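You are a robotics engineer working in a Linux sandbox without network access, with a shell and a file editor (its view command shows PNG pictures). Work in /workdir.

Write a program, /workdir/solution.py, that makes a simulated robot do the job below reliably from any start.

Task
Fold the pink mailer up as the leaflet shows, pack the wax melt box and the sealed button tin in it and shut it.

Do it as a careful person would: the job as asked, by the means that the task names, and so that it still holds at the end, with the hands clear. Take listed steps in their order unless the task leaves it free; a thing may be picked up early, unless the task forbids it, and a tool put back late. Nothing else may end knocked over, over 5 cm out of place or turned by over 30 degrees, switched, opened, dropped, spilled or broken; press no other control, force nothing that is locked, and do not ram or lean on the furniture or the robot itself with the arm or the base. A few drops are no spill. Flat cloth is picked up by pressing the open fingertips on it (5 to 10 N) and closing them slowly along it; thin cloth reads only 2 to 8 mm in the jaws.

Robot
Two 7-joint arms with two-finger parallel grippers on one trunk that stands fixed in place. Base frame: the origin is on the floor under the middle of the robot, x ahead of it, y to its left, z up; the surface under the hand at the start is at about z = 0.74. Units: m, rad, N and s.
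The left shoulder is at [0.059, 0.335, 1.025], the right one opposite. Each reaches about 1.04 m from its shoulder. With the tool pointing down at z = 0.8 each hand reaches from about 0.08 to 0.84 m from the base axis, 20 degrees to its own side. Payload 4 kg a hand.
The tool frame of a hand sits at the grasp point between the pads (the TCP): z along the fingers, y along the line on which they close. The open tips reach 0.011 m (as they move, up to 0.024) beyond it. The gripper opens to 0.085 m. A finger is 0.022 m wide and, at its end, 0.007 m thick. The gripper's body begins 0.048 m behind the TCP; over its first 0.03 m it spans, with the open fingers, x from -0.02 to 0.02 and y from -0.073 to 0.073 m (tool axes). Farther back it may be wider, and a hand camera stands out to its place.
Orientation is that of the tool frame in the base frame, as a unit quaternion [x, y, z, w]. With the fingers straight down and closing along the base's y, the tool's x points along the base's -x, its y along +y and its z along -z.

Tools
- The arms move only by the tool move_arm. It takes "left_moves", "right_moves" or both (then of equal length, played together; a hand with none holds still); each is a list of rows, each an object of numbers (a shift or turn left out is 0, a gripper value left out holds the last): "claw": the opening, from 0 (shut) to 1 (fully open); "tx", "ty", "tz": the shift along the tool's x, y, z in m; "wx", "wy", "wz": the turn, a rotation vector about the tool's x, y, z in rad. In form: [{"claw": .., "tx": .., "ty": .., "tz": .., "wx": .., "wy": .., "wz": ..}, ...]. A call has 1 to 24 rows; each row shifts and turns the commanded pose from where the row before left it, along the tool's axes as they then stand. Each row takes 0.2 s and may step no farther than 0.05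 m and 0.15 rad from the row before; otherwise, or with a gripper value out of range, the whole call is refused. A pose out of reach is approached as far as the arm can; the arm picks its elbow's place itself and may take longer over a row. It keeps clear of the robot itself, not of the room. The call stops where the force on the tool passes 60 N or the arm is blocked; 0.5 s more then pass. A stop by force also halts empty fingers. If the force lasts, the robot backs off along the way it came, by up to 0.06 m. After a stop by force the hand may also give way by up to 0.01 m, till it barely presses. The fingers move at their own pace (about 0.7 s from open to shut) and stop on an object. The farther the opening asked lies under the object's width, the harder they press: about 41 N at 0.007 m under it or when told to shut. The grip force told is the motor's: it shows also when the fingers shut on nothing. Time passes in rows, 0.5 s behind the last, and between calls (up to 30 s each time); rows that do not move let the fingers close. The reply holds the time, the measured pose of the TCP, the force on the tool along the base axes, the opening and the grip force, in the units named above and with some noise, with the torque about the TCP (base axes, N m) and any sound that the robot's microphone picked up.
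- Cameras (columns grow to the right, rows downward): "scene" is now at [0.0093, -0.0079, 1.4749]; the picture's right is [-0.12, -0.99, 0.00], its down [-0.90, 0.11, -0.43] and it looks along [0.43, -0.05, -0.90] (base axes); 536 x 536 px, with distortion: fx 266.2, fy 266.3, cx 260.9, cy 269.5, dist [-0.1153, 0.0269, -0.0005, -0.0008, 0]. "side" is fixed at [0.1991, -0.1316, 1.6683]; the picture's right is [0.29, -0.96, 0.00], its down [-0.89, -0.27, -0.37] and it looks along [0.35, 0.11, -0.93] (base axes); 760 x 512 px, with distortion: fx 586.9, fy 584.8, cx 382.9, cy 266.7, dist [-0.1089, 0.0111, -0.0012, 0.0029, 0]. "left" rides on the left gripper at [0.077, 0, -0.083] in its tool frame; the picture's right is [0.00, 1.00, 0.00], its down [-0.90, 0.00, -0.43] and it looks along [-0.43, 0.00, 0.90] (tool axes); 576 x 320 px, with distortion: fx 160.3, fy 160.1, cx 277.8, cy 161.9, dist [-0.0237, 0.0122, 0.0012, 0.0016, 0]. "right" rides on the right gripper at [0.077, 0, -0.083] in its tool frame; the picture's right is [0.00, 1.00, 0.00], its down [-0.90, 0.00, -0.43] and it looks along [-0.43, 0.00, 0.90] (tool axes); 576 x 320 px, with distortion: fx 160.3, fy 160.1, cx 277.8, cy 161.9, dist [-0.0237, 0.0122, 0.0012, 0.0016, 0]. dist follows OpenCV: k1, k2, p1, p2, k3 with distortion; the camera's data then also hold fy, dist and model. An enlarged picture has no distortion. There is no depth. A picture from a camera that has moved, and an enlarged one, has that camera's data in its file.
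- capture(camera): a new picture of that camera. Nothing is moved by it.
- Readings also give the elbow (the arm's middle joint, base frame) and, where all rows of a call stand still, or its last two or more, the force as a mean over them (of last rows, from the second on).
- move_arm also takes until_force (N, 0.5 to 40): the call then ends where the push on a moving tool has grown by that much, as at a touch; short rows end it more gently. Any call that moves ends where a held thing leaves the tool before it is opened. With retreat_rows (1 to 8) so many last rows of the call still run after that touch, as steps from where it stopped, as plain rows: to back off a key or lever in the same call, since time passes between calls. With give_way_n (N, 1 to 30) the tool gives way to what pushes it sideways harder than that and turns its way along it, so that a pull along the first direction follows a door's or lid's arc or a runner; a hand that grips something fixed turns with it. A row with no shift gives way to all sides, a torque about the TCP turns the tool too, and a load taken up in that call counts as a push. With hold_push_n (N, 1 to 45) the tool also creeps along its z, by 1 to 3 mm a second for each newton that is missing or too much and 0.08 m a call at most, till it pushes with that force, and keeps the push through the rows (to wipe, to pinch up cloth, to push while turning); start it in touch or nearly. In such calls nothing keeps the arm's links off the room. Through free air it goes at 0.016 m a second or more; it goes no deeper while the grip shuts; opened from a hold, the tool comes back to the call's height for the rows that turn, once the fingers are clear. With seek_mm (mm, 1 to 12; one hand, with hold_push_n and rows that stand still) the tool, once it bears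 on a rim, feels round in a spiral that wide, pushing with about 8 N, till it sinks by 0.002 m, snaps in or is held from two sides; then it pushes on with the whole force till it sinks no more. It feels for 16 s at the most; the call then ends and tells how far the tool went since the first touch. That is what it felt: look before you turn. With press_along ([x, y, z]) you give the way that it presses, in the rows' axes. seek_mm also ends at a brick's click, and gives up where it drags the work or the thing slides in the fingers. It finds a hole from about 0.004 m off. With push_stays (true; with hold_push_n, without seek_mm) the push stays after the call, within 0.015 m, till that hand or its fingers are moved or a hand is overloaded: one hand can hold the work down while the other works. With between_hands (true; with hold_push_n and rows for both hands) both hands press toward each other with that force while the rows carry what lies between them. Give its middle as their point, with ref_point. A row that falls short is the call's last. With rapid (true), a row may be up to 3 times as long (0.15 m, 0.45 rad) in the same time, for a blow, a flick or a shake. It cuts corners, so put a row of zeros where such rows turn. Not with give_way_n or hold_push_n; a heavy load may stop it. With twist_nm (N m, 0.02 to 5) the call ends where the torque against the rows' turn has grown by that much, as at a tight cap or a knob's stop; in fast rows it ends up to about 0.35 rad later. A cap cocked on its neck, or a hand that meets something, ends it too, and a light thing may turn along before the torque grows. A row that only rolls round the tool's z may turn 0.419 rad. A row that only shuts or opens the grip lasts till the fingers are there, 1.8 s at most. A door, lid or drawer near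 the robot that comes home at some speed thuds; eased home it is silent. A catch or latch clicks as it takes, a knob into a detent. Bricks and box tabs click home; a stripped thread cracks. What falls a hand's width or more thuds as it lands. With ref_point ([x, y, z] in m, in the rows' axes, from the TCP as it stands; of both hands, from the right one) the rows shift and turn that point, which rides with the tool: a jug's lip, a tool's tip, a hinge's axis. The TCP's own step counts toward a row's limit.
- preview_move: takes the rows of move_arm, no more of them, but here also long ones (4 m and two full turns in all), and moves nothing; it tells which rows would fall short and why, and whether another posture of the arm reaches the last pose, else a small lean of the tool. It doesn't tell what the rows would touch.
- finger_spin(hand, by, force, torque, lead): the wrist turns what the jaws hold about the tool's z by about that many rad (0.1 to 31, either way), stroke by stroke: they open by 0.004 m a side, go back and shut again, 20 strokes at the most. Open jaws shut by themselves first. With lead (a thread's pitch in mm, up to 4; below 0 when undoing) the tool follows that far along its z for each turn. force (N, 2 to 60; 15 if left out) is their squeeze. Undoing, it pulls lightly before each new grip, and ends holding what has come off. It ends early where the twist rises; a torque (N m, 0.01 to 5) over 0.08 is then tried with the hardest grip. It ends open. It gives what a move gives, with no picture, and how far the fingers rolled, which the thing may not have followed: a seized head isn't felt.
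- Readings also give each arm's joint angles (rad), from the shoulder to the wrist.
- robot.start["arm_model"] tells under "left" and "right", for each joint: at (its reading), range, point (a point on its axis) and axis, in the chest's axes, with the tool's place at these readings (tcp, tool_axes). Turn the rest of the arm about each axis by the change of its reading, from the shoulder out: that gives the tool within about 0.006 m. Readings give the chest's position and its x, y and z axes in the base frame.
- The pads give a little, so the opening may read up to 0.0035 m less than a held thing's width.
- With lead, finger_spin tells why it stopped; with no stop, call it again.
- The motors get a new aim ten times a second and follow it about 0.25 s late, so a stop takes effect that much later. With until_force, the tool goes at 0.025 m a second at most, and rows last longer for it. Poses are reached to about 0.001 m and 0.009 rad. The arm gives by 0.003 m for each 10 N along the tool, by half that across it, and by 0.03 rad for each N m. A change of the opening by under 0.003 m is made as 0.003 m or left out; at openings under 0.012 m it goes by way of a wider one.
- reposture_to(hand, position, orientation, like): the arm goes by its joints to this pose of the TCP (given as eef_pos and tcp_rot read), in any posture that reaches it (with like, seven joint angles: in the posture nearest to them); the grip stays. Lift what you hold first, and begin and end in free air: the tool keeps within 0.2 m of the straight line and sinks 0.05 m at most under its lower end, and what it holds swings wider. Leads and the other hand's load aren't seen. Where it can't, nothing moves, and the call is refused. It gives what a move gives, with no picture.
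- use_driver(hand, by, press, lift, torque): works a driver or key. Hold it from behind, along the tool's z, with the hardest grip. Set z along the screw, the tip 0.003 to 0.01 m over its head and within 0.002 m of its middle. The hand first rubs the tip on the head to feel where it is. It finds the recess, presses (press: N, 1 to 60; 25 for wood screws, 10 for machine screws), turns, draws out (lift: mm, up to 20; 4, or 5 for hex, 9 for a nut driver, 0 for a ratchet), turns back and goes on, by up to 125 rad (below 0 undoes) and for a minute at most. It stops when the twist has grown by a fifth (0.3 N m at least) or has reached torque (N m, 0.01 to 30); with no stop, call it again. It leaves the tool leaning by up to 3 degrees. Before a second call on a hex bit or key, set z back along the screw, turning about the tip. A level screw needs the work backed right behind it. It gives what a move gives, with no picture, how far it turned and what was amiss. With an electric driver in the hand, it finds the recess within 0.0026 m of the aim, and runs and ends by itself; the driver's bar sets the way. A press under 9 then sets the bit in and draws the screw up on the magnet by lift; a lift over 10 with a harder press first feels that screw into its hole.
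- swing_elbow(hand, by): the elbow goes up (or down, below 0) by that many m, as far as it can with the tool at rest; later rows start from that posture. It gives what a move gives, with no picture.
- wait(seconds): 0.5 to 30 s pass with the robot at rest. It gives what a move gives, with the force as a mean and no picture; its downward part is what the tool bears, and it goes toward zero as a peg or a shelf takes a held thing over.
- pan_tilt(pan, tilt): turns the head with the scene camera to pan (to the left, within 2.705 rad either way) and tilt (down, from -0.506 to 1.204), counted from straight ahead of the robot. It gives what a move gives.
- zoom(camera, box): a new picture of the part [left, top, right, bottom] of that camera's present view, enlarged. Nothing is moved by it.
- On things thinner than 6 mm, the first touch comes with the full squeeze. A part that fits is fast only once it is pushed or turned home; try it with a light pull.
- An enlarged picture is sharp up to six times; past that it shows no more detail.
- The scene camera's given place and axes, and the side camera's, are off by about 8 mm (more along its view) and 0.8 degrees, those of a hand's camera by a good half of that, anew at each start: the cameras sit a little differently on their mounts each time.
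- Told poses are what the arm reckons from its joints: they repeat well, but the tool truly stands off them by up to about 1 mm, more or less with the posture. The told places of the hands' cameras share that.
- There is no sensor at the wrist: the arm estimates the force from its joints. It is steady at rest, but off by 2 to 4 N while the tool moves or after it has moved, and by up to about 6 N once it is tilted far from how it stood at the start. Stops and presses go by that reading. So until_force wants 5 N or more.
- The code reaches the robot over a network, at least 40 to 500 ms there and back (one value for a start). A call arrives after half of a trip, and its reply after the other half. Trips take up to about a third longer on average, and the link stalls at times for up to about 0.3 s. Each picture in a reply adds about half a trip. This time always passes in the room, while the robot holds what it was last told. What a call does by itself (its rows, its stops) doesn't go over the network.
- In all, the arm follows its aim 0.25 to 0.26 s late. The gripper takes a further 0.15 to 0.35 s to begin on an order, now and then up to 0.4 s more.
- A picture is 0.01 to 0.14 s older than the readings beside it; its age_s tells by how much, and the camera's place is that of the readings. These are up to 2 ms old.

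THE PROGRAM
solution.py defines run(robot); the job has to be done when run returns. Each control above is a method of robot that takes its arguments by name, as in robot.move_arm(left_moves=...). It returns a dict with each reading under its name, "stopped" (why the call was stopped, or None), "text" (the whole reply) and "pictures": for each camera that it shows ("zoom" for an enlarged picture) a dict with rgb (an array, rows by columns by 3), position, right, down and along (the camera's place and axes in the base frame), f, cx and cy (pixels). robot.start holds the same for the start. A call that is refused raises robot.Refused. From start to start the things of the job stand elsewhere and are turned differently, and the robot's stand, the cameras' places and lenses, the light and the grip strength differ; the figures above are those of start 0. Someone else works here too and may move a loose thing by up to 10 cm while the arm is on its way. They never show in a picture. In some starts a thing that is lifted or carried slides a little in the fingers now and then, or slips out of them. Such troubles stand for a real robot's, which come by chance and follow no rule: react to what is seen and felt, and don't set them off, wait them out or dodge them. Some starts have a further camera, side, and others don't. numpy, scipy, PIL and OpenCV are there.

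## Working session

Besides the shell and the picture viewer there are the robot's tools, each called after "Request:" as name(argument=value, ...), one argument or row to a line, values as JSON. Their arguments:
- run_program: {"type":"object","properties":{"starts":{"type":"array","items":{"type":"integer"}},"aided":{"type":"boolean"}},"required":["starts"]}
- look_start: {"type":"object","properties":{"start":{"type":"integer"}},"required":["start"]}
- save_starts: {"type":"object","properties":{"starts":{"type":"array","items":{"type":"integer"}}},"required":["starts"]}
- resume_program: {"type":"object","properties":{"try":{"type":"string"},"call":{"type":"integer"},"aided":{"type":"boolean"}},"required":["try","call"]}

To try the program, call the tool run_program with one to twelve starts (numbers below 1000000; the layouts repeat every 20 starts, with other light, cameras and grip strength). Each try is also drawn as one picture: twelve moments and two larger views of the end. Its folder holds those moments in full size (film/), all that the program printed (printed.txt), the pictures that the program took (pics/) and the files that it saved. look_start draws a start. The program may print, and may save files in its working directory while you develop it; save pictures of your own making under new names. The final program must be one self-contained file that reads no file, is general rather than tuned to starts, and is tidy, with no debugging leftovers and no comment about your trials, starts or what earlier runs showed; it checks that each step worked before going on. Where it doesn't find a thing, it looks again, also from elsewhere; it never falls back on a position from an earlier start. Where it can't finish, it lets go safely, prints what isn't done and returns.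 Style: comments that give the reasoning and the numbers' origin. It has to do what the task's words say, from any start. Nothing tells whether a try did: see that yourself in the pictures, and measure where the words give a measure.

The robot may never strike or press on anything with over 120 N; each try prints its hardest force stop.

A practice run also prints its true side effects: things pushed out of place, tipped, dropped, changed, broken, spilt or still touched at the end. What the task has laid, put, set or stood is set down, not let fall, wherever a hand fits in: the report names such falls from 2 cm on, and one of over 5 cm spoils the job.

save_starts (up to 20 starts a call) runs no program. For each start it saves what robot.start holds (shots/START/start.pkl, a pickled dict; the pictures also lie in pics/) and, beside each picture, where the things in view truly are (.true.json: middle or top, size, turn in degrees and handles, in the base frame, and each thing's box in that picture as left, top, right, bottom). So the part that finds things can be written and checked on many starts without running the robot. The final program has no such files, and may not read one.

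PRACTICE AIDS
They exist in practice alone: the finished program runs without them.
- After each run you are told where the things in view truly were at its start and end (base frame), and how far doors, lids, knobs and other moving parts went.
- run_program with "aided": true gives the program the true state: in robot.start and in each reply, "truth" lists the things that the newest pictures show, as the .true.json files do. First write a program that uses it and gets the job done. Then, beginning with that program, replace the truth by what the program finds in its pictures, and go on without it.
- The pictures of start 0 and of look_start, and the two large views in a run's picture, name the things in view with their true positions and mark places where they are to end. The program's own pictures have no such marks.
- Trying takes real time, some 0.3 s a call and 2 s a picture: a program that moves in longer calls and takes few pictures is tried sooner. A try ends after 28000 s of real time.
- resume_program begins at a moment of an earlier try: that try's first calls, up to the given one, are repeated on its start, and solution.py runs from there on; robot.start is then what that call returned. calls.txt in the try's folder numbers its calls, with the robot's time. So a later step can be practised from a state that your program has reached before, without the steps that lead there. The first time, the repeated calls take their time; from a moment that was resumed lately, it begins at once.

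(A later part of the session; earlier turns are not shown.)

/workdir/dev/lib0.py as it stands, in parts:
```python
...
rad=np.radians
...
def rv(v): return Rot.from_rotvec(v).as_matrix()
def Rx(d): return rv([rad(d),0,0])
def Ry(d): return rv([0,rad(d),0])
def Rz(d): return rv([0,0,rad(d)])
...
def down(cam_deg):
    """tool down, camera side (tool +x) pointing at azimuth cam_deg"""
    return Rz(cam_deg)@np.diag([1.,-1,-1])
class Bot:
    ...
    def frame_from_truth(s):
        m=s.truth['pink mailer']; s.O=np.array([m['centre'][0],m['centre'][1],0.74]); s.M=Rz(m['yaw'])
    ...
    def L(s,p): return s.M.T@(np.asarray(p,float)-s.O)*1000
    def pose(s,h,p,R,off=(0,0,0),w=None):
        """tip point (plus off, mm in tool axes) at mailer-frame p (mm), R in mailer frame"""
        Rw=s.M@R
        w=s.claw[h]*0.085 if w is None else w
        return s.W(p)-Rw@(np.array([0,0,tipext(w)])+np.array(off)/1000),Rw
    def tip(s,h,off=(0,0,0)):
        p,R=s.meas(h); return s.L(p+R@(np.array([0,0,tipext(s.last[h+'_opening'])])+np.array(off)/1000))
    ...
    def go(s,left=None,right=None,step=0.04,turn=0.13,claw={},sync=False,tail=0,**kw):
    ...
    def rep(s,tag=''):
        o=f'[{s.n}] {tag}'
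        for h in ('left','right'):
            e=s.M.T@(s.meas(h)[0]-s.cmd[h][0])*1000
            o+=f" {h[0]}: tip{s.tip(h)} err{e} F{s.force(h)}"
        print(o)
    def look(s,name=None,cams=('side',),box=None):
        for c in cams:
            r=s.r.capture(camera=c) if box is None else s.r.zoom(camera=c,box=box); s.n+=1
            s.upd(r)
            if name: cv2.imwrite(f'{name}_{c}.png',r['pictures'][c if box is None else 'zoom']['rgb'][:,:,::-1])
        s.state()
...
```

Request:
run_program(
  starts=[0],
  aided=true,
)

```text
start 0: the program ran to its end; ended at 32 s after 21 calls; force stops 0; side effects: order box is still touched; picture: runs/004_start0/film.png
truly, at the start (base frame, m): pink mailer middle [0.445, -0.039, 0.741], turned -104.0 degrees; wax melt box middle [0.638, 0.145, 0.748], turned -112.0 degrees; pink mailer inside top [0.449, -0.04, 0.743], turned -104.0 degrees; sealed button tin middle [0.599, -0.323, 0.748], turned -141.0 degrees; pink mailer right back ear middle [0.5, -0.168, 0.741], turned to 0.0 degrees (shut 90.0, open 0.0); pink mailer right inner wall middle [0.399, -0.231, 0.741], turned to 0.0 degrees (shut 90.0, open 0.0); pink mailer right wall top middle [0.407, -0.196, 0.741], turned to 0.0 degrees (shut 90.0, open 0.0); pink mailer right outer wall middle [0.416, -0.161, 0.741], turned to -0.0 degrees (shut 90.0, open 0.0); pink mailer right lid wing middle [0.584, -0.181, 0.741], turned to 0.0 degrees (shut 90.0, open 0.0); pink mailer right front ear middle [0.338, -0.129, 0.741], turned to -0.0 degrees (shut 90.0, open 0.0); pink mailer back wall middle [0.528, -0.059, 0.741], turned to -0.0 degrees (shut 90.0, open 0.0); pink mailer left inner wall middle [0.492, 0.153, 0.741],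 turned to 0.0 degrees (shut 90.0, open 0.0); pink mailer left wall top middle [0.484, 0.118, 0.741], turned to 0.0 degrees (shut 90.0, open 0.0); pink mailer left front ear middle [0.391, 0.091, 0.741], turned to -0.0 degrees (shut 90.0, open 0.0); pink mailer lid middle [0.609, -0.079, 0.741], turned to -0.0 degrees (shut 90.0, open 0.0); pink mailer left outer wall middle [0.475, 0.084, 0.741], turned to -0.0 degrees (shut 90.0, open 0.0)
truly, at the end (base frame, m): pink mailer middle [0.447, -0.042, 0.741], turned -103.0 degrees; wax melt box middle [0.638, 0.145, 0.748], turned -112.0 degrees; pink mailer inside top [0.451, -0.043, 0.743], turned -103.0 degrees; sealed button tin middle [0.599, -0.323, 0.748], turned -141.0 degrees; pink mailer left outer wall middle [0.475, 0.081, 0.742], turned to 0.0 degrees (shut 90.0, open 0.0); pink mailer front wall middle [0.364, -0.023, 0.742], turned to 1.3 degrees (shut 90.0, open 0.0); pink mailer left back ear middle [0.554, 0.049, 0.742], turned to 0.0 degrees (shut 90.0, open 0.0); pink mailer left wall top middle [0.484, 0.116, 0.742], turned to -0.0 degrees (shut 90.0, open 0.0); pink mailer right front ear middle [0.34, -0.133, 0.742], turned to 0.0 degrees (shut 90.0, open 0.0); pink mailer left front ear middle [0.391, 0.087, 0.742], turned to 0.0 degrees (shut 90.0, open 0.0); pink mailer back wall middle [0.53, -0.061, 0.741], turned to 0.0 degrees (shut 90.0, open 0.0); pink mailer left inner wall middle [0.492, 0.15, 0.742], turned to -0.0 degrees (shut 90.0, open 0.0); pink mailer left lid wing middle [0.635, 0.023, 0.742], turned to 0.0 degrees (shut 90.0, open 0.0); pink mailer right outer wall middle [0.418, -0.165, 0.741], turned to -0.0 degrees (shut 90.0, open 0.0); pink mailer lid middle [0.611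, -0.08, 0.741], turned to -0.0 degrees (shut 90.0, open 0.0); pink mailer right wall top middle [0.41, -0.2, 0.741], turned to 0.0 degrees (shut 90.0, open 0.0)
truly, parts that move: pink mailer right back ear turns from 90 (shut) to 0 (open) degrees: 0 at the start, 0 to 0 on the way, 0 at the end; pink mailer right inner wall turns from 90 (shut) to 0 (open) degrees: 0 at the start, 0 to 0 on the way, 0 at the end; pink mailer right wall top turns from 90 (shut) to 0 (open) degrees: 0 at the start, 0 to 0 on the way, 0 at the end; pink mailer right outer wall turns from 90 (shut) to 0 (open) degrees: -0 at the start, -0 to -0 on the way, -0 at the end; pink mailer right lid wing turns from 90 (shut) to 0 (open) degrees: 0 at the start, 0 to 0 on the way, 0 at the end; pink mailer right front ear turns from 90 (shut) to 0 (open) degrees: -0 at the start, -0 to -0 on the way, 0 at the end; pink mailer back wall turns from 90 (shut) to 0 (open) degrees: -0 at the start, -0 to -0 on the way, 0 at the end; pink mailer left inner wall turns from 90 (shut) to 0 (open) degrees: 0 at the start, 0 to 0 on the way, -0 at the end
.7 -0.7 -0.7] F[-0.3  0.2 -1.1] r: tip[  50.3 -134.9   40.9] err[0.3 0.1 0.9] F[-1.5  1.6  0.2]
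[3]  l: tip[-65.1   9.   13.8] err[-0.1 -0.9 -0.2] F[-1.8 -0.9 -3.2] r: tip[  50.3 -135.    40.9] err[ 0.3 -0.   0.9] F[-1.4  1.6  0.1]
  STOP stopped in row 1 (left hand): the force on the tool changed by as much as was asked; the c
[4] touch l: tip[-65.1  10.    8.3] err[0. 0. 0.] F[0.3 1.6 0.2] r: tip[  50.3 -135.    40.9] err[ 0.3 -0.   0.9] F[-1.4  1.6  0.3]
[5] hold l: tip[-63.2  11.4   7.7] err[0. 0. 0.] F[-9.4 -2.2 16.8] r: tip[  50.3 -135.2   41. ] err[ 0.2 -0.2  1. ] F[-1.5  1.5  0.2]
[6]  l: tip[-62.9  11.6   7.7] err[0.3 0.2 0. ] F[-9.2 -1.7 17.1] r: tip[  29.8 -135.9   10.7] err[-0.2 -0.8  0.7] F[-0.7  1.   1.7]
  STOP stopped in row 14 (right hand): the force on the tool changed by as much as was asked; the
[7] touch R l: tip[-62.9  11.6   7.7] err[0.4 0.2 0. ] F[-8.9 -1.5 17. ] r: tip[  29.  -135.2    1. ] err[0. 0. 0.] F[-1.1  0.8  2.5]
[8] up l: tip[-62.9  11.6   7.7] err[0.4 0.2 0. ] F[-8.8 -1.4 17.1] r: tip[  30.3 -135.5    0.9] err[ 0.3 -0.5 -0.8] F[-1.6  1.3  2.4]
   mailer [1.7 1.5 1. ] -103.0 0 {}
[10] y-130 l: tip[-62.8  11.7   7.7] err[0.5 0.2 0. ] F[-8.9 -1.3 17.1] r: tip[  30.9 -130.1    0.8] err[ 0.9 -0.1 -0.9] F[-1.6  1.4  1. ]
[11] y-129 l: tip[-62.8  11.7   7.7] err[0.5 0.2 0. ] F[-8.7 -1.4 17.1] r: tip[  30.6 -129.2    1. ] err[ 0.6 -0.2 -0.7] F[-1.2  1.2  0.6]
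[12] y-128 l: tip[-62.8  11.7   7.7] err[0.5 0.2 0. ] F[-8.8 -1.3 17.1] r: tip[  30.4 -128.1    1.2] err[ 0.4 -0.1 -0.5] F[-1.4  0.5  0.7]
[13] y-127 l: tip[-62.6  11.7   7.5] err[ 0.7  0.3 -0.2] F[-8.5 -1.3 17.1] r: tip[  30.2 -127.4    1.2] err[ 0.1 -0.4 -0.5] F[-1.   0.6  0.7]
[14] y-126 l: tip[-62.6  11.8   7.5] err[ 0.6  0.4 -0.2] F[-8.5 -1.1 17. ] r: tip[  30.2 -126.4    1.4] err[ 0.2 -0.3 -0.3] F[-0.7 -1.4  0.9]
[15] dz2 l: tip[-62.3  12.    7.6] err[ 0.9  0.5 -0.1] F[-8.1 -1.  17. ] r: tip[  30.1 -125.9    2.9] err[ 0.1  0.1 -0.8] F[-0.8 -1.5  1.1]
[16] dz4 l: tip[-62.1  12.    7.6] err[ 1.1  0.5 -0.1] F[-7.9 -0.7 16.8] r: tip[  30.3 -125.4    5.5] err[ 0.2  0.5 -0.2] F[-1.4 -0.9  0.4]
[17] dz8 l: tip[-62.1  12.    7.5] err[ 1.1  0.5 -0.2] F[-8.7 -0.6 18.6] r: tip[  31.1 -125.4    9.2] err[ 1.   0.1 -0.5] F[-1.5  1.   0.5]
[18] dz15 l: tip[-62.   12.2   7.5] err[ 1.3  0.7 -0.2] F[-8.6 -0.8 18.7] r: tip[  30.2 -124.3   16.4] err[ 0.2 -0.  -0.3] F[-2.   1.9  0.5]
   mailer [2.4 2.7 1. ] -103.0 0 {'front wall': 1.3}
   mailer [2.4 2.7 1. ] -103.0 0 {'front wall': 1.3}
```

```bash
cd /workdir; cat >> dev/lib0.py <<'E'
    def hold(s,h,n):
        R=s.cmd[h][1]
        return s.go(**{h:s.cmd[h]},hold_push_n=n,push_stays=True,tail=3,press_along=[float(v) for v in R.T@np.array([0,0,-1.])])
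E
cat > dev/e1.py <<'E'
def run(robot):
    b=Bot(robot); b.frame_from_truth()
    RL=Ry(-30)@down(0); RR=Ry(15)@down(-90)
    b.claw={'left':0.6,'right':0}
    b.go(left=b.pose('left',[-70,0,140],Ry(-15)@down(-90)),right=b.pose('right',[50,-135,40],RR),claw=dict(b.claw))
    b.go(left=[b.pose('left',[-65,15,40],RL),b.pose('left',[-65,15,12],RL)],right=b.pose('right',[30,-135,6],RR))
    r=b.go(left=b.pose('left',[-65,15,0],RL),until_force=5); b.rep('touch')
    b.hold('left',20); b.rep('hold')
    b.go(right=b.pose('right',[30,-135,-4],RR),until_force=5,step=0.002); b.rep('touch R')
    z=b.tip('right')[2]+0.5
    b.go(right=b.pose('right',[30,-131,z],RR)); b.rep('up')
    b.go(right=b.pose('right',[30,-120,z],RR),until_force=5,step=0.001); b.rep('edge')
    y=b.tip('right')[1]
    for dz in (2,4,8,15):
        b.go(right=b.pose('right',[30,y+0.5+dz*0.1+(65-np.sqrt(65**2-dz**2)),z+dz],RR),step=0.002); b.rep(f'dz{dz}')
    b.look('b',('side',),[240,200,520,440])
    if b.truth['front wall']['now']<5: return
    # push the wall's outer face with the tip's near edge
    def at(a,r=45,gap=0):
        a=rad(a); t=1.5+gap
        return b.pose('right',[30,-52.6-r*np.cos(a)-t*np.sin(a)-11,1.5+r*np.sin(a)-t*np.cos(a)],RR)
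    b.go(right=[b.pose('right',[30,-52.6-11-63*np.cos(rad(a)),z+63*np.sin(rad(a))-a*0.3],RR) for a in (20,30,40)],step=0.004); b.rep()
    b.look()
    for y in (-90,-120,-70,-120,-50,-120,-30,-120):
        b.go(right=b.pose('right',[30,y-11,35],RR),step=0.01); b.rep(y)
        b.look()
    b.look('c',('side',),[240,200,520,440])
E
cat dev/lib0.py dev/e1.py > solution.py
```

```text
(no output)
```

Request:
run_program(
  starts=[0],
  aided=true,
)

```text
start 0: the program ran to its end; ended at 22 s after 12 calls; force stops 0; side effects: order box is still touched; picture: runs/005_start0/film.png
truly, at the start (base frame, m): pink mailer middle [0.445, -0.039, 0.741], turned -104.0 degrees; wax melt box middle [0.638, 0.145, 0.748], turned -112.0 degrees; pink mailer inside top [0.449, -0.04, 0.743], turned -104.0 degrees; sealed button tin middle [0.599, -0.323, 0.748], turned -141.0 degrees; pink mailer right back ear middle [0.5, -0.168, 0.741], turned to 0.0 degrees (shut 90.0, open 0.0); pink mailer right inner wall middle [0.399, -0.231, 0.741], turned to 0.0 degrees (shut 90.0, open 0.0); pink mailer right wall top middle [0.407, -0.196, 0.741], turned to 0.0 degrees (shut 90.0, open 0.0); pink mailer right outer wall middle [0.416, -0.161, 0.741], turned to -0.0 degrees (shut 90.0, open 0.0); pink mailer right lid wing middle [0.584, -0.181, 0.741], turned to 0.0 degrees (shut 90.0, open 0.0); pink mailer right front ear middle [0.338, -0.129, 0.741], turned to -0.0 degrees (shut 90.0, open 0.0); pink mailer back wall middle [0.528, -0.059, 0.741], turned to -0.0 degrees (shut 90.0, open 0.0); pink mailer left inner wall middle [0.492, 0.153, 0.741], turned to 0.0 degrees (shut 90.0, open 0.0); pink mailer left wall top middle [0.484, 0.118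, 0.741], turned to 0.0 degrees (shut 90.0, open 0.0); pink mailer left front ear middle [0.391, 0.091, 0.741], turned to -0.0 degrees (shut 90.0, open 0.0); pink mailer lid middle [0.609, -0.079, 0.741], turned to -0.0 degrees (shut 90.0, open 0.0); pink mailer left outer wall middle [0.475, 0.084, 0.741], turned to -0.0 degrees (shut 90.0, open 0.0)
truly, at the end (base frame, m): pink mailer middle [0.447, -0.04, 0.741], turned -103.0 degrees; wax melt box middle [0.638, 0.145, 0.748], turned -112.0 degrees; pink mailer inside top [0.451, -0.041, 0.743], turned -103.0 degrees; sealed button tin middle [0.599, -0.323, 0.748], turned -141.0 degrees; pink mailer left outer wall middle [0.476, 0.083, 0.742], turned to 0.0 degrees (shut 90.0, open 0.0); pink mailer front wall middle [0.365, -0.021, 0.742], turned to 0.1 degrees (shut 90.0, open 0.0); pink mailer left back ear middle [0.554, 0.052, 0.742], turned to 0.0 degrees (shut 90.0, open 0.0); pink mailer left wall top middle [0.484, 0.118, 0.742], turned to -0.0 degrees (shut 90.0, open 0.0); pink mailer right front ear middle [0.34, -0.131, 0.742], turned to 0.0 degrees (shut 90.0, open 0.0); pink mailer back wall middle [0.53, -0.059, 0.741], turned to 0.0 degrees (shut 90.0, open 0.0); pink mailer left front ear middle [0.391, 0.089, 0.742], turned to 0.0 degrees (shut 90.0, open 0.0); pink mailer left inner wall middle [0.492, 0.152, 0.742], turned to -0.0 degrees (shut 90.0, open 0.0); pink mailer left lid wing middle [0.635, 0.026, 0.742], turned to 0.0 degrees (shut 90.0, open 0.0); pink mailer right outer wall middle [0.419, -0.163, 0.742], turned to 0.0 degrees (shut 90.0, open 0.0); pink mailer lid middle [0.611, -0.078, 0.741], turned to -0.0 degrees (shut 90.0, open 0.0); pink mailer right wall top middle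 [0.411, -0.197, 0.742], turned to -0.0 degrees (shut 90.0, open 0.0)
truly, parts that move: pink mailer right back ear turns from 90 (shut) to 0 (open) degrees: 0 at the start, 0 to 0 on the way, 0 at the end; pink mailer right inner wall turns from 90 (shut) to 0 (open) degrees: 0 at the start, 0 to 0 on the way, 0 at the end; pink mailer right wall top turns from 90 (shut) to 0 (open) degrees: 0 at the start, 0 to 0 on the way, -0 at the end; pink mailer right outer wall turns from 90 (shut) to 0 (open) degrees: -0 at the start, -0 to -0 on the way, 0 at the end; pink mailer right lid wing turns from 90 (shut) to 0 (open) degrees: 0 at the start, 0 to 0 on the way, 0 at the end; pink mailer right front ear turns from 90 (shut) to 0 (open) degrees: -0 at the start, -0 to -0 on the way, 0 at the end; pink mailer back wall turns from 90 (shut) to 0 (open) degrees: -0 at the start, -0 to -0 on the way, 0 at the end; pink mailer left inner wall turns from 90 (shut) to 0 (open) degrees: 0 at the start, 0 to 0 on the way, -0 at the end
  STOP stopped in row 1 (left hand): the force on the tool changed by as much as was asked; the c
[3] touch l: tip[-65.6  14.6   8.2] err[0. 0. 0.] F[-1.2 -0.4  0.1] r: tip[  30.7 -134.5    6.4] err[0.7 0.3 0.4] F[-1.5 -0.9  1.8]
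[4] hold l: tip[-65.4  15.4   7.7] err[0. 0. 0.] F[-1.9 -1.9 19.7] r: tip[  30.7 -134.8    6.5] err[0.7 0.1 0.5] F[-1.5 -0.6  1.8]
  STOP stopped in row 6 (right hand): the force on the tool changed by as much as was asked; the 
[5] touch R l: tip[-65.4  15.4   7.7] err[0. 0. 0.] F[-1.9 -1.9 19.8] r: tip[  30.1 -134.9    0.7] err[0. 0. 0.] F[-0.5  0.9  1.3]
[6] up l: tip[-65.3  15.4   7.7] err[0.1 0.  0. ] F[-1.9 -1.8 19.8] r: tip[  30.5 -130.5    1.1] err[ 0.4  0.4 -0.1] F[-1.3  0.3  0.2]
  STOP stopped in row 11 (right hand): the force on the tool changed by as much as was asked; the
[7] edge l: tip[-65.2  16.4   7.7] err[0.2 1.  0. ] F[-2.3 -2.4 19.5] r: tip[  30.7 -126.1    0.6] err[0. 0. 0.] F[-1.5  1.7  0.4]
[8] dz2 l: tip[-65.2  16.4   7.7] err[0.2 1.  0. ] F[-2.2 -2.4 19.2] r: tip[  29.7 -125.1    3.6] err[-0.2  0.1  0.4] F[-1.8  1.   0.6]
[9] dz4 l: tip[-65.2  16.4   7.7] err[0.2 1.  0. ] F[-2.4 -2.4 19.2] r: tip[  29.4 -125.5    6.4] err[-0.4 -0.6  1.1] F[-0.8  2.1 -0.6]
[10] dz8 l: tip[-65.2  16.4   7.7] err[0.2 1.  0. ] F[-2.1 -2.6 19.3] r: tip[  29.9 -124.6    9.5] err[ 0.  -0.5  0.3] F[-1.   1.7  0.1]
[11] dz15 l: tip[-65.1  16.5   7.7] err[0.3 1.  0. ] F[-2.3 -2.3 19.4] r: tip[  29.8 -122.4   16.7] err[-0.  -0.2  0.5] F[-3.4  1.8  0.6]
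   mailer [0.5 2.2 1. ] -103.0 0 {}
```

```bash
cd /workdir; cat > dev/e1.py <<'E'
def run(robot):
    b=Bot(robot); b.frame_from_truth()
    RL=Ry(-30)@down(0); RR=Ry(15)@down(-90)
    b.claw={'left':0.6,'right':0}
    b.go(left=b.pose('left',[-70,0,140],Ry(-15)@down(-90)),right=b.pose('right',[50,-135,40],RR),claw=dict(b.claw))
    b.go(left=[b.pose('left',[-65,15,40],RL),b.pose('left',[-65,15,12],RL)],right=b.pose('right',[30,-135,6],RR))
    r=b.go(left=b.pose('left',[-65,15,0],RL),until_force=5); b.rep('touch')
    b.hold('left',30); b.rep('hold')
    b.go(right=b.pose('right',[30,-135,-4],RR),until_force=5,step=0.002); b.rep('touch R')
    z=b.tip('right')[2]+0.5
    b.go(right=b.pose('right',[30,-129,z],RR)); b.rep('up')
    for y in (-127,-125,-124):
        b.go(right=b.pose('right',[30,y,z],RR),tail=2); b.rep(f'y{y}')
    for dz in (2,4,8,15):
        b.go(right=b.pose('right',[30,y+dz*0.15+(65-np.sqrt(65**2-dz**2)),z+dz],RR),step=0.002); b.rep(f'dz{dz}')
    b.look('b',('side',),[240,200,520,440])
    if b.truth['front wall']['now']<5: return
    b.go(right=[b.pose('right',[30,-49-11-63*np.cos(rad(a)),z+63*np.sin(rad(a))-a*0.3],RR) for a in (20,30,40)],step=0.004); b.rep()
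    b.look()
    for y in (-90,-120,-70,-120,-50,-120,-30,-120):
        b.go(right=b.pose('right',[30,y-11,35],RR),step=0.01); b.rep(y)
        b.look()
    b.look('c',('side',),[240,200,520,440])
E
cat dev/lib0.py dev/e1.py > solution.py
```

```text
(no output)
```

Request:
run_program(
  starts=[0],
  aided=true,
)

```text
start 0: the program ran to its end; ended at 23 s after 14 calls; force stops 0; side effects: order box is still touched; picture: runs/006_start0/film.png
truly, at the start (base frame, m): pink mailer middle [0.445, -0.039, 0.741], turned -104.0 degrees; wax melt box middle [0.638, 0.145, 0.748], turned -112.0 degrees; pink mailer inside top [0.449, -0.04, 0.743], turned -104.0 degrees; sealed button tin middle [0.599, -0.323, 0.748], turned -141.0 degrees; pink mailer right back ear middle [0.5, -0.168, 0.741], turned to 0.0 degrees (shut 90.0, open 0.0); pink mailer right inner wall middle [0.399, -0.231, 0.741], turned to 0.0 degrees (shut 90.0, open 0.0); pink mailer right wall top middle [0.407, -0.196, 0.741], turned to 0.0 degrees (shut 90.0, open 0.0); pink mailer right outer wall middle [0.416, -0.161, 0.741], turned to -0.0 degrees (shut 90.0, open 0.0); pink mailer right lid wing middle [0.584, -0.181, 0.741], turned to 0.0 degrees (shut 90.0, open 0.0); pink mailer right front ear middle [0.338, -0.129, 0.741], turned to -0.0 degrees (shut 90.0, open 0.0); pink mailer back wall middle [0.528, -0.059, 0.741], turned to -0.0 degrees (shut 90.0, open 0.0); pink mailer left inner wall middle [0.492, 0.153, 0.741], turned to 0.0 degrees (shut 90.0, open 0.0); pink mailer left wall top middle [0.484, 0.118, 0.741], turned to 0.0 degrees (shut 90.0, open 0.0); pink mailer left front ear middle [0.391, 0.091, 0.741], turned to -0.0 degrees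 (shut 90.0, open 0.0); pink mailer lid middle [0.609, -0.079, 0.741], turned to -0.0 degrees (shut 90.0, open 0.0); pink mailer left outer wall middle [0.475, 0.084, 0.741], turned to -0.0 degrees (shut 90.0, open 0.0)
truly, at the end (base frame, m): pink mailer middle [0.448, -0.04, 0.741], turned -103.0 degrees; wax melt box middle [0.638, 0.145, 0.748], turned -112.0 degrees; pink mailer inside top [0.451, -0.041, 0.743], turned -103.0 degrees; sealed button tin middle [0.599, -0.323, 0.748], turned -141.0 degrees; pink mailer left outer wall middle [0.475, 0.083, 0.742], turned to 0.0 degrees (shut 90.0, open 0.0); pink mailer front wall middle [0.365, -0.021, 0.742], turned to 0.3 degrees (shut 90.0, open 0.0); pink mailer left back ear middle [0.554, 0.052, 0.742], turned to 0.0 degrees (shut 90.0, open 0.0); pink mailer left wall top middle [0.483, 0.118, 0.742], turned to -0.0 degrees (shut 90.0, open 0.0); pink mailer right front ear middle [0.341, -0.132, 0.742], turned to 0.0 degrees (shut 90.0, open 0.0); pink mailer back wall middle [0.531, -0.059, 0.741], turned to 0.0 degrees (shut 90.0, open 0.0); pink mailer left front ear middle [0.391, 0.089, 0.742], turned to 0.0 degrees (shut 90.0, open 0.0); pink mailer left inner wall middle [0.491, 0.152, 0.742], turned to -0.0 degrees (shut 90.0, open 0.0); pink mailer left lid wing middle [0.635, 0.026, 0.742], turned to 0.0 degrees (shut 90.0, open 0.0); pink mailer right outer wall middle [0.42, -0.163, 0.742], turned to 0.0 degrees (shut 90.0, open 0.0); pink mailer lid middle [0.612, -0.077, 0.742], turned to -0.0 degrees (shut 90.0, open 0.0); pink mailer right wall top middle [0.412, -0.198, 0.742], turned to 0.0 degrees (shut 90.0, open 0.0)
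truly, parts that move: pink mailer right back ear turns from 90 (shut) to 0 (open) degrees: 0 at the start, 0 to 0 on the way, 0 at the end; pink mailer right inner wall turns from 90 (shut) to 0 (open) degrees: 0 at the start, 0 to 0 on the way, 0 at the end; pink mailer right wall top turns from 90 (shut) to 0 (open) degrees: 0 at the start, 0 to 0 on the way, 0 at the end; pink mailer right outer wall turns from 90 (shut) to 0 (open) degrees: -0 at the start, -0 to -0 on the way, 0 at the end; pink mailer right lid wing turns from 90 (shut) to 0 (open) degrees: 0 at the start, 0 to 0 on the way, 0 at the end; pink mailer right front ear turns from 90 (shut) to 0 (open) degrees: -0 at the start, -0 to -0 on the way, 0 at the end; pink mailer back wall turns from 90 (shut) to 0 (open) degrees: -0 at the start, -0 to -0 on the way, 0 at the end; pink mailer left inner wall turns from 90 (shut) to 0 (open) degrees: 0 at the start, 0 to 0 on the way, -0 at the end
  STOP stopped in row 1 (left hand): the force on the tool changed by as much as was asked; the c
[3] touch l: tip[-65.8  14.4   8.2] err[0. 0. 0.] F[-0.2  0.6  0.2] r: tip[  30.  -134.5    6.9] err[-0.   0.5  0.9] F[-0.5 -0.4  1.8]
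[4] hold l: tip[-65.6  15.    7.6] err[0. 0. 0.] F[-3.1 -5.7 30. ] r: tip[  30.1 -134.9    7. ] err[0.  0.1 1. ] F[-0.6 -0.4  1.9]
  STOP stopped in row 6 (right hand): the force on the tool changed by as much as was asked; the 
[5] touch R l: tip[-65.6  15.    7.6] err[0. 0. 0.] F[-3.1 -5.8 29.9] r: tip[  29.8 -135.4    0.7] err[0. 0. 0.] F[0.1 1.6 1.2]
[6] up l: tip[-65.6  15.    7.6] err[0. 0. 0.] F[-3.1 -5.7 29.9] r: tip[  29.9 -128.5    1.3] err[-0.1  0.5  0.1] F[-0.9  0.2  1.7]
[7] y-127 l: tip[-65.5  15.    7.6] err[0.1 0.  0. ] F[-3.  -5.6 29.8] r: tip[  29.9 -127.7    1.1] err[-0.1 -0.6 -0.1] F[-0.4 -2.4  1.2]
[8] y-125 l: tip[-65.4  15.1   7.6] err[0.2 0.1 0. ] F[-2.8 -5.6 29.6] r: tip[  30.3 -127.1    1.1] err[ 0.2 -2.  -0.1] F[-0.1 -5.5  1.9]
[9] y-124 l: tip[-65.4  15.6   7.5] err[ 0.2  0.6 -0.1] F[-3.2 -6.1 31.2] r: tip[  30.9 -126.1    1.2] err[ 0.8 -2.   0. ] F[-0.2 -6.5  2.1]
[10] dz2 l: tip[-65.3  15.6   7.5] err[ 0.3  0.6 -0.1] F[-3.2 -6.1 31.1] r: tip[  30.9 -126.2    2.6] err[ 0.7 -2.4 -0.6] F[-0.2 -4.7  0.5]
[11] dz4 l: tip[-65.1  15.8   7.6] err[0.4 0.7 0. ] F[-3.  -5.7 31.1] r: tip[  30.  -125.5    4.4] err[-0.1 -2.1 -0.8] F[-0.8 -5.   0.6]
[12] dz8 l: tip[-65.   16.    7.6] err[0.5 0.9 0. ] F[-2.2 -5.1 30.1] r: tip[  30.6 -124.5    8.2] err[ 0.5 -2.  -1. ] F[-0.9 -4.  -0.3]
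[13] dz15 l: tip[-64.9  16.1   7.6] err[0.6 1.  0. ] F[-2.3 -5.  30.3] r: tip[  29.8 -119.6   16.5] err[-0.3  0.4  0.3] F[-1.4  0.1  0.2]
   mailer [0.2 3.2 1. ] -103.0 0 {}
```

```bash
cd /workdir; cat >> dev/lib0.py <<'E'
    def refit(s):
        """mailer frame from true pivots"""
        A=[];B=[]
        ang={k:v.get('now',0) for k,v in s.truth.items()}
        T=panel_poses(ang)
        for k in s.fresh:
            if k in PAN:
                par=PAN[k][0]
                chain=[]; q=par
                while q!='base': chain.append(q); q=PAN[q][0]
                if all(c in s.fresh for c in chain):
                    R,t=T[par]; A.append((R@np.array([*PAN[k][1],0])+t)[:2]); B.append(np.array(s.truth[k]['pivot'][:2])*1000)
        m=s.truth['pink mailer']
        A.append([0,0]);B.append(np.array(m['centre'][:2])*1000)
        A=np.array(A,float);B=np.array(B)
        a=A-A.mean(0);c=B-B.mean(0)
        y0=rad(m['yaw'])
        w=170.**2*0.5*0.3
        th=np.arctan2((a[:,0]*c[:,1]-a[:,1]*c[:,0]).sum()+w*np.sin(y0)*0.1,(a*c).sum()+w*np.cos(y0)*0.1)
        M=Rz(np.degrees(th)); O=np.array([*(B.mean(0)-M[:2,:2]@A.mean(0))/1000,0.74])
        print('   refit shift',s.L(O),'dyaw %.1f'%np.degrees(Rot.from_matrix(s.M.T@M).as_rotvec()[2]))
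        s.O=O;s.M=M
PAN={'front wall':('base',(0,-52.6),(-1,0)),'back wall':('base',(0,52.6),(1,0)),'lid':('back wall',(0,117.6),(1,0)),'tuck flap':('lid',(0,218.9),(1,0))}
for _n,_s in (('left',-1),('right',1)):
    PAN[_n+' front ear']=('front wall',(_s*89.9,-85.8),(0,-_s)); PAN[_n+' back ear']=('back wall',(_s*89.9,85.8),(0,-_s))
    PAN[_n+' outer wall']=('base',(_s*93.3,0),(0,-_s)); PAN[_n+' wall top']=(_n+' outer wall',(_s*158.3,0),(0,-_s)); PAN[_n+' inner wall']=(_n+' wall top',(_s*165,0),(0,-_s))
    PAN[_n+' lid wing']=('lid',(_s*82,166.8),(0,-_s))
def panel_poses(ang):
    T={'base':(np.eye(3),np.array([0,0,1.3]))}
    for k,(par,piv,ax) in PAN.items():
        R0,t0=T[par]; R=rv(np.array([*ax,0.])*rad(ang.get(k,0))); p=np.array([*piv,0.])
        T[k]=(R0@R,R0@(p-R@p)+t0)
    return T
E
cat > dev/e1.py <<'E'
def run(robot):
    b=Bot(robot); b.frame_from_truth(); b.refit()
    RL=Ry(-30)@down(0)
    b.claw={'left':0.6,'right':0}
    b.go(left=b.pose('left',[-70,0,140],Ry(-15)@down(-90)),right=b.pose('right',[50,-145,40],down(-90)),claw=dict(b.claw))
    b.go(left=[b.pose('left',[-65,15,40],RL),b.pose('left',[-65,15,12],RL)])
    r=b.go(left=b.pose('left',[-65,15,0],RL),until_force=5); b.rep('touch')
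    b.hold('left',30); b.rep('hold')
    for name,RR,half,st in (('side',down(-90),11,0.002),('back',down(0),7,0.002),('backlean',Rx(-10)@down(0),7,0.002)):
        b.go(right=[b.pose('right',[30,-145,40],RR),b.pose('right',[30,-135,6],RR)])
        b.go(right=b.pose('right',[30,-135,-4],RR),until_force=5,step=0.002); b.rep('touch R '+name)
        z=b.tip('right')[2]+0.2
        b.look(); b.refit()
        y=-117.5-half
        b.go(right=[b.pose('right',[30,y-1,z],RR),b.pose('right',[30,y+4,z],RR)],step=0.003); b.rep('edge')
        b.go(right=[b.pose('right',[30,y+4+dz*0.15+(65-np.sqrt(65**2-dz**2)),z+dz],RR) for dz in (2,4,6)],step=0.003); b.rep(f'dz6')
        b.look(name+'1',('left',),[150,40,450,220])
        b.look()
        b.go(right=[b.pose('right',[30,y+4+dz*0.15+(65-np.sqrt(65**2-dz**2)),z+dz],RR) for dz in (8,10,12,14)],step=0.003); b.rep(f'dz14')
        b.look(name+'2',('left',),[150,40,450,220])
        b.look()
        if b.truth['front wall']['now']>5: break
E
cat dev/lib0.py dev/e1.py > solution.py
```

```text
(no output)
```

Request:
run_program(
  starts=[0],
  aided=true,
)

```text
start 0: the program ran to its end; ended at 34 s after 24 calls; force stops 0; side effects: order box is still touched; order box front is still touched; picture: runs/007_start0/film.png
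truly, at the start (base frame, m): pink mailer middle [0.445, -0.039, 0.741], turned -104.0 degrees; wax melt box middle [0.638, 0.145, 0.748], turned -112.0 degrees; pink mailer inside top [0.449, -0.04, 0.743], turned -104.0 degrees; sealed button tin middle [0.599, -0.323, 0.748], turned -141.0 degrees; pink mailer right back ear middle [0.5, -0.168, 0.741], turned to 0.0 degrees (shut 90.0, open 0.0); pink mailer right inner wall middle [0.399, -0.231, 0.741], turned to 0.0 degrees (shut 90.0, open 0.0); pink mailer right wall top middle [0.407, -0.196, 0.741], turned to 0.0 degrees (shut 90.0, open 0.0); pink mailer right outer wall middle [0.416, -0.161, 0.741], turned to -0.0 degrees (shut 90.0, open 0.0); pink mailer right lid wing middle [0.584, -0.181, 0.741], turned to 0.0 degrees (shut 90.0, open 0.0); pink mailer right front ear middle [0.338, -0.129, 0.741], turned to -0.0 degrees (shut 90.0, open 0.0); pink mailer back wall middle [0.528, -0.059, 0.741], turned to -0.0 degrees (shut 90.0, open 0.0); pink mailer left inner wall middle [0.492, 0.153, 0.741], turned to 0.0 degrees (shut 90.0, open 0.0); pink mailer left wall top middle [0.484, 0.118, 0.741], turned to 0.0 degrees (shut 90.0, open 0.0); pink mailer left front ear middle [0.391, 0.091, 0.741], turned to -0.0 degrees (shut 90.0, open 0.0); pink mailer lid middle [0.609, -0.079, 0.741], turned to -0.0 degrees (shut 90.0, open 0.0); pink mailer left outer wall middle [0.475, 0.084, 0.741], turned to -0.0 degrees (shut 90.0, open 0.0)
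truly, at the end (base frame, m): pink mailer middle [0.448, -0.04, 0.741], turned -102.0 degrees; wax melt box middle [0.638, 0.145, 0.748], turned -112.0 degrees; pink mailer inside top [0.452, -0.041, 0.743], turned -102.0 degrees; sealed button tin middle [0.599, -0.323, 0.748], turned -141.0 degrees; pink mailer front wall middle [0.366, -0.022, 0.748], turned to 11.0 degrees (shut 90.0, open 0.0); pink mailer left outer wall middle [0.475, 0.083, 0.742], turned to 0.0 degrees (shut 90.0, open 0.0); pink mailer left back ear middle [0.554, 0.052, 0.741], turned to 0.0 degrees (shut 90.0, open 0.0); pink mailer left wall top middle [0.483, 0.118, 0.742], turned to -0.0 degrees (shut 90.0, open 0.0); pink mailer right front ear middle [0.343, -0.133, 0.747], turned to 0.0 degrees (shut 90.0, open 0.0); pink mailer back wall middle [0.531, -0.059, 0.741], turned to 0.0 degrees (shut 90.0, open 0.0); pink mailer left front ear middle [0.392, 0.088, 0.747], turned to 0.0 degrees (shut 90.0, open 0.0); pink mailer left inner wall middle [0.491, 0.152, 0.742], turned to -0.0 degrees (shut 90.0, open 0.0); pink mailer left lid wing middle [0.635, 0.027, 0.742], turned to 0.0 degrees (shut 90.0, open 0.0); pink mailer right outer wall middle [0.421, -0.163, 0.742], turned to 0.0 degrees (shut 90.0, open 0.0); pink mailer lid middle [0.613, -0.077, 0.742], turned to 0.0 degrees (shut 90.0, open 0.0); pink mailer right wall top middle [0.413, -0.198, 0.742], turned to 0.0 degrees (shut 90.0, open 0.0)
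truly, parts that move: pink mailer right back ear turns from 90 (shut) to 0 (open) degrees: 0 at the start, 0 to 0 on the way, 0 at the end; pink mailer right inner wall turns from 90 (shut) to 0 (open) degrees: 0 at the start, 0 to 0 on the way, 0 at the end; pink mailer right wall top turns from 90 (shut) to 0 (open) degrees: 0 at the start, 0 to 0 on the way, 0 at the end; pink mailer right outer wall turns from 90 (shut) to 0 (open) degrees: -0 at the start, -0 to -0 on the way, 0 at the end; pink mailer right lid wing turns from 90 (shut) to 0 (open) degrees: 0 at the start, 0 to 0 on the way, 0 at the end; pink mailer right front ear turns from 90 (shut) to 0 (open) degrees: -0 at the start, -0 to -0 on the way, 0 at the end; pink mailer back wall turns from 90 (shut) to 0 (open) degrees: -0 at the start, -0 to -0 on the way, 0 at the end; pink mailer left inner wall turns from 90 (shut) to 0 (open) degrees: 0 at the start, 0 to 0 on the way, -0 at the end
   refit shift [-0.2  0.4  0. ] dyaw 0.4
  STOP stopped in row 1 (left hand): the force on the tool changed by as much as was asked; the c
[3] touch l: tip[-65.3  15.2   8.4] err[0. 0. 0.] F[-0.9  0.5 -0.3] r: tip[  49.8 -144.7   40.1] err[-0.2  0.3  0.1] F[-1.3  1.2  0.3]
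[4] hold l: tip[-65.4  15.7   7.7] err[0. 0. 0.] F[-3.6 -5.5 31.7] r: tip[  49.8 -145.1   40.3] err[-0.2 -0.1  0.3] F[-1.2  1.5  0.1]
  STOP stopped in row 6 (right hand): the force on the tool changed by as much as was asked; the 
[6] touch R side l: tip[-65.4  15.7   7.7] err[0. 0. 0.] F[-3.4 -5.2 29.9] r: tip[  29.6 -136.    -0.3] err[0. 0. 0.] F[-1.4 -0.   0.7]
   mailer [-0.   0.6  1. ] -104.0 0 {}
   refit shift [0.1 0.2 0. ] dyaw 0.0
[8] edge l: tip[-65.4  16.    7.7] err[0.1 0.4 0. ] F[-3.6 -4.9 30.2] r: tip[  30.9 -127.5   -0.3] err[ 0.8 -2.8 -0.2] F[-0.7 -5.3  2.4]
[9] dz6 l: tip[-65.5  16.1   7.5] err[-0.   0.5 -0.2] F[-3.3 -4.8 30.1] r: tip[  31.3 -126.6    4.4] err[ 1.2 -3.1 -1.5] F[-1.  -4.4 -0.7]
   mailer [0.7 1.6 1. ] -103.0 0 {'front wall': 3.7}
   mailer [0.7 1.6 1. ] -103.0 0 {'front wall': 3.8}
[12] dz14 l: tip[-65.4  16.2   7.5] err[ 0.1  0.6 -0.2] F[-3.  -4.8 30.1] r: tip[  30.  -120.2   13.6] err[-0.1  0.6 -0.3] F[-1.9  0.8 -0.3]
   mailer [0.7 1.6 1. ] -103.0 0 {'front wall': 0.9}
   mailer [0.7 1.6 1. ] -103.0 0 {'front wall': 0.9}
  STOP stopped in row 6 (right hand): the force on the tool changed by as much as was asked; the 
[16] touch R back l: tip[-65.3  16.3   7.4] err[ 0.1  0.8 -0.2] F[-3.  -4.5 30.1] r: tip[  30.  -134.    -0.2] err[0. 0. 0.] F[-0.7 -0.3  1.6]
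   mailer [0.7 1.6 1. ] -103.0 0 {'front wall': 0.9}
   refit shift [0.5 1.7 0. ] dyaw 0.6
[18] edge l: tip[-65.6  15.3   7.4] err[ 0.1  0.7 -0.2] F[-2.9 -4.3 29.7] r: tip[  30.2 -122.9   -0.5] err[ 0.1 -2.2 -0.5] F[-0.2 -3.6  0.4]
[19] dz6 l: tip[-65.6  15.3   7.4] err[ 0.1  0.7 -0.2] F[-2.9 -4.3 30. ] r: tip[  30.1 -122.3    4.4] err[ 0.1 -2.8 -1.6] F[-0.4 -4.5 -1.6]
   mailer [ 0.2 -0.1  1. ] -103.0 0 {'front wall': 5.0}
   mailer [ 0.2 -0.1  1. ] -103.0 0 {'front wall': 5.0}
[22] dz14 l: tip[-65.4  15.7   7.6] err[ 0.3  1.1 -0.1] F[-1.9 -3.6 29.5] r: tip[  31.1 -120.3   12.1] err[ 1.  -3.2 -1.9] F[-0.2 -4.7 -3.4]
   mailer [-0.   0.9  1. ] -103.0 0 {'front wall': 11.0}
   mailer [-0.   0.9  1. ] -103.0 0 {'front wall': 11.0}
```

```bash
cd /workdir; cat > dev/e1.py <<'E'
def run(robot):
    b=Bot(robot); b.frame_from_truth(); b.refit()
    RL=Ry(-35)@down(0)
    b.claw={'left':0.35,'right':0}
    b.go(left=b.pose('left',[-70,0,140],Ry(-15)@down(-90)),right=b.pose('right',[50,-145,40],down(-90)),claw=dict(b.claw))
    b.go(left=[b.pose('left',[-70,25,40],RL),b.pose('left',[-70,25,12],RL)])
    r=b.go(left=b.pose('left',[-70,25,0],RL),until_force=5); b.rep('touch')
    b.hold('left',35); b.rep('hold')
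    RR=down(0); half=7; X=30
    b.go(right=[b.pose('right',[X,-145,40],RR),b.pose('right',[X,-135,6],RR)])
    z=0
    b.look(); b.refit()
    y=-117.5-half
    b.go(right=[b.pose('right',[X,y-4,z],RR),b.pose('right',[X,y+5,z],RR)],step=0.003); b.rep('edge')
    def arc(a,pre): return b.pose('right',[X,-52.6-half-65*np.cos(rad(a))+pre,z+65*np.sin(rad(a))],RR)
    for a in (10,20,30,40):
        b.go(right=[arc(a-5,6),arc(a,7)],step=0.003,tail=2); b.rep(f'a{a}')
        b.look()
    b.look('a',('side',),[240,200,520,440])
    b.go(right=b.pose('right',[X,-135,45],RR),tail=2); b.rep('free'); b.look()
    RR=Rx(30)@down(0)
    b.go(right=[b.pose('right',[X,-135,12],RR)]); b.rep('free'); b.look()
    for yy,zz in ((-100,14),(-75,35),(-54,45),(-30,40)):
        b.go(right=b.pose('right',[X,yy-6,zz],RR),step=0.006,tail=3); b.rep(yy)
        b.look()
        b.go(right=b.pose('right',[X,-125,zz],RR),step=0.01,tail=3); b.rep('free')
        b.look()
    b.r.wait(seconds=20); b.look()
    b.look('c',('side',),[240,200,520,440])
E
cat dev/lib0.py dev/e1.py > solution.py
```

```text
(no output)
```

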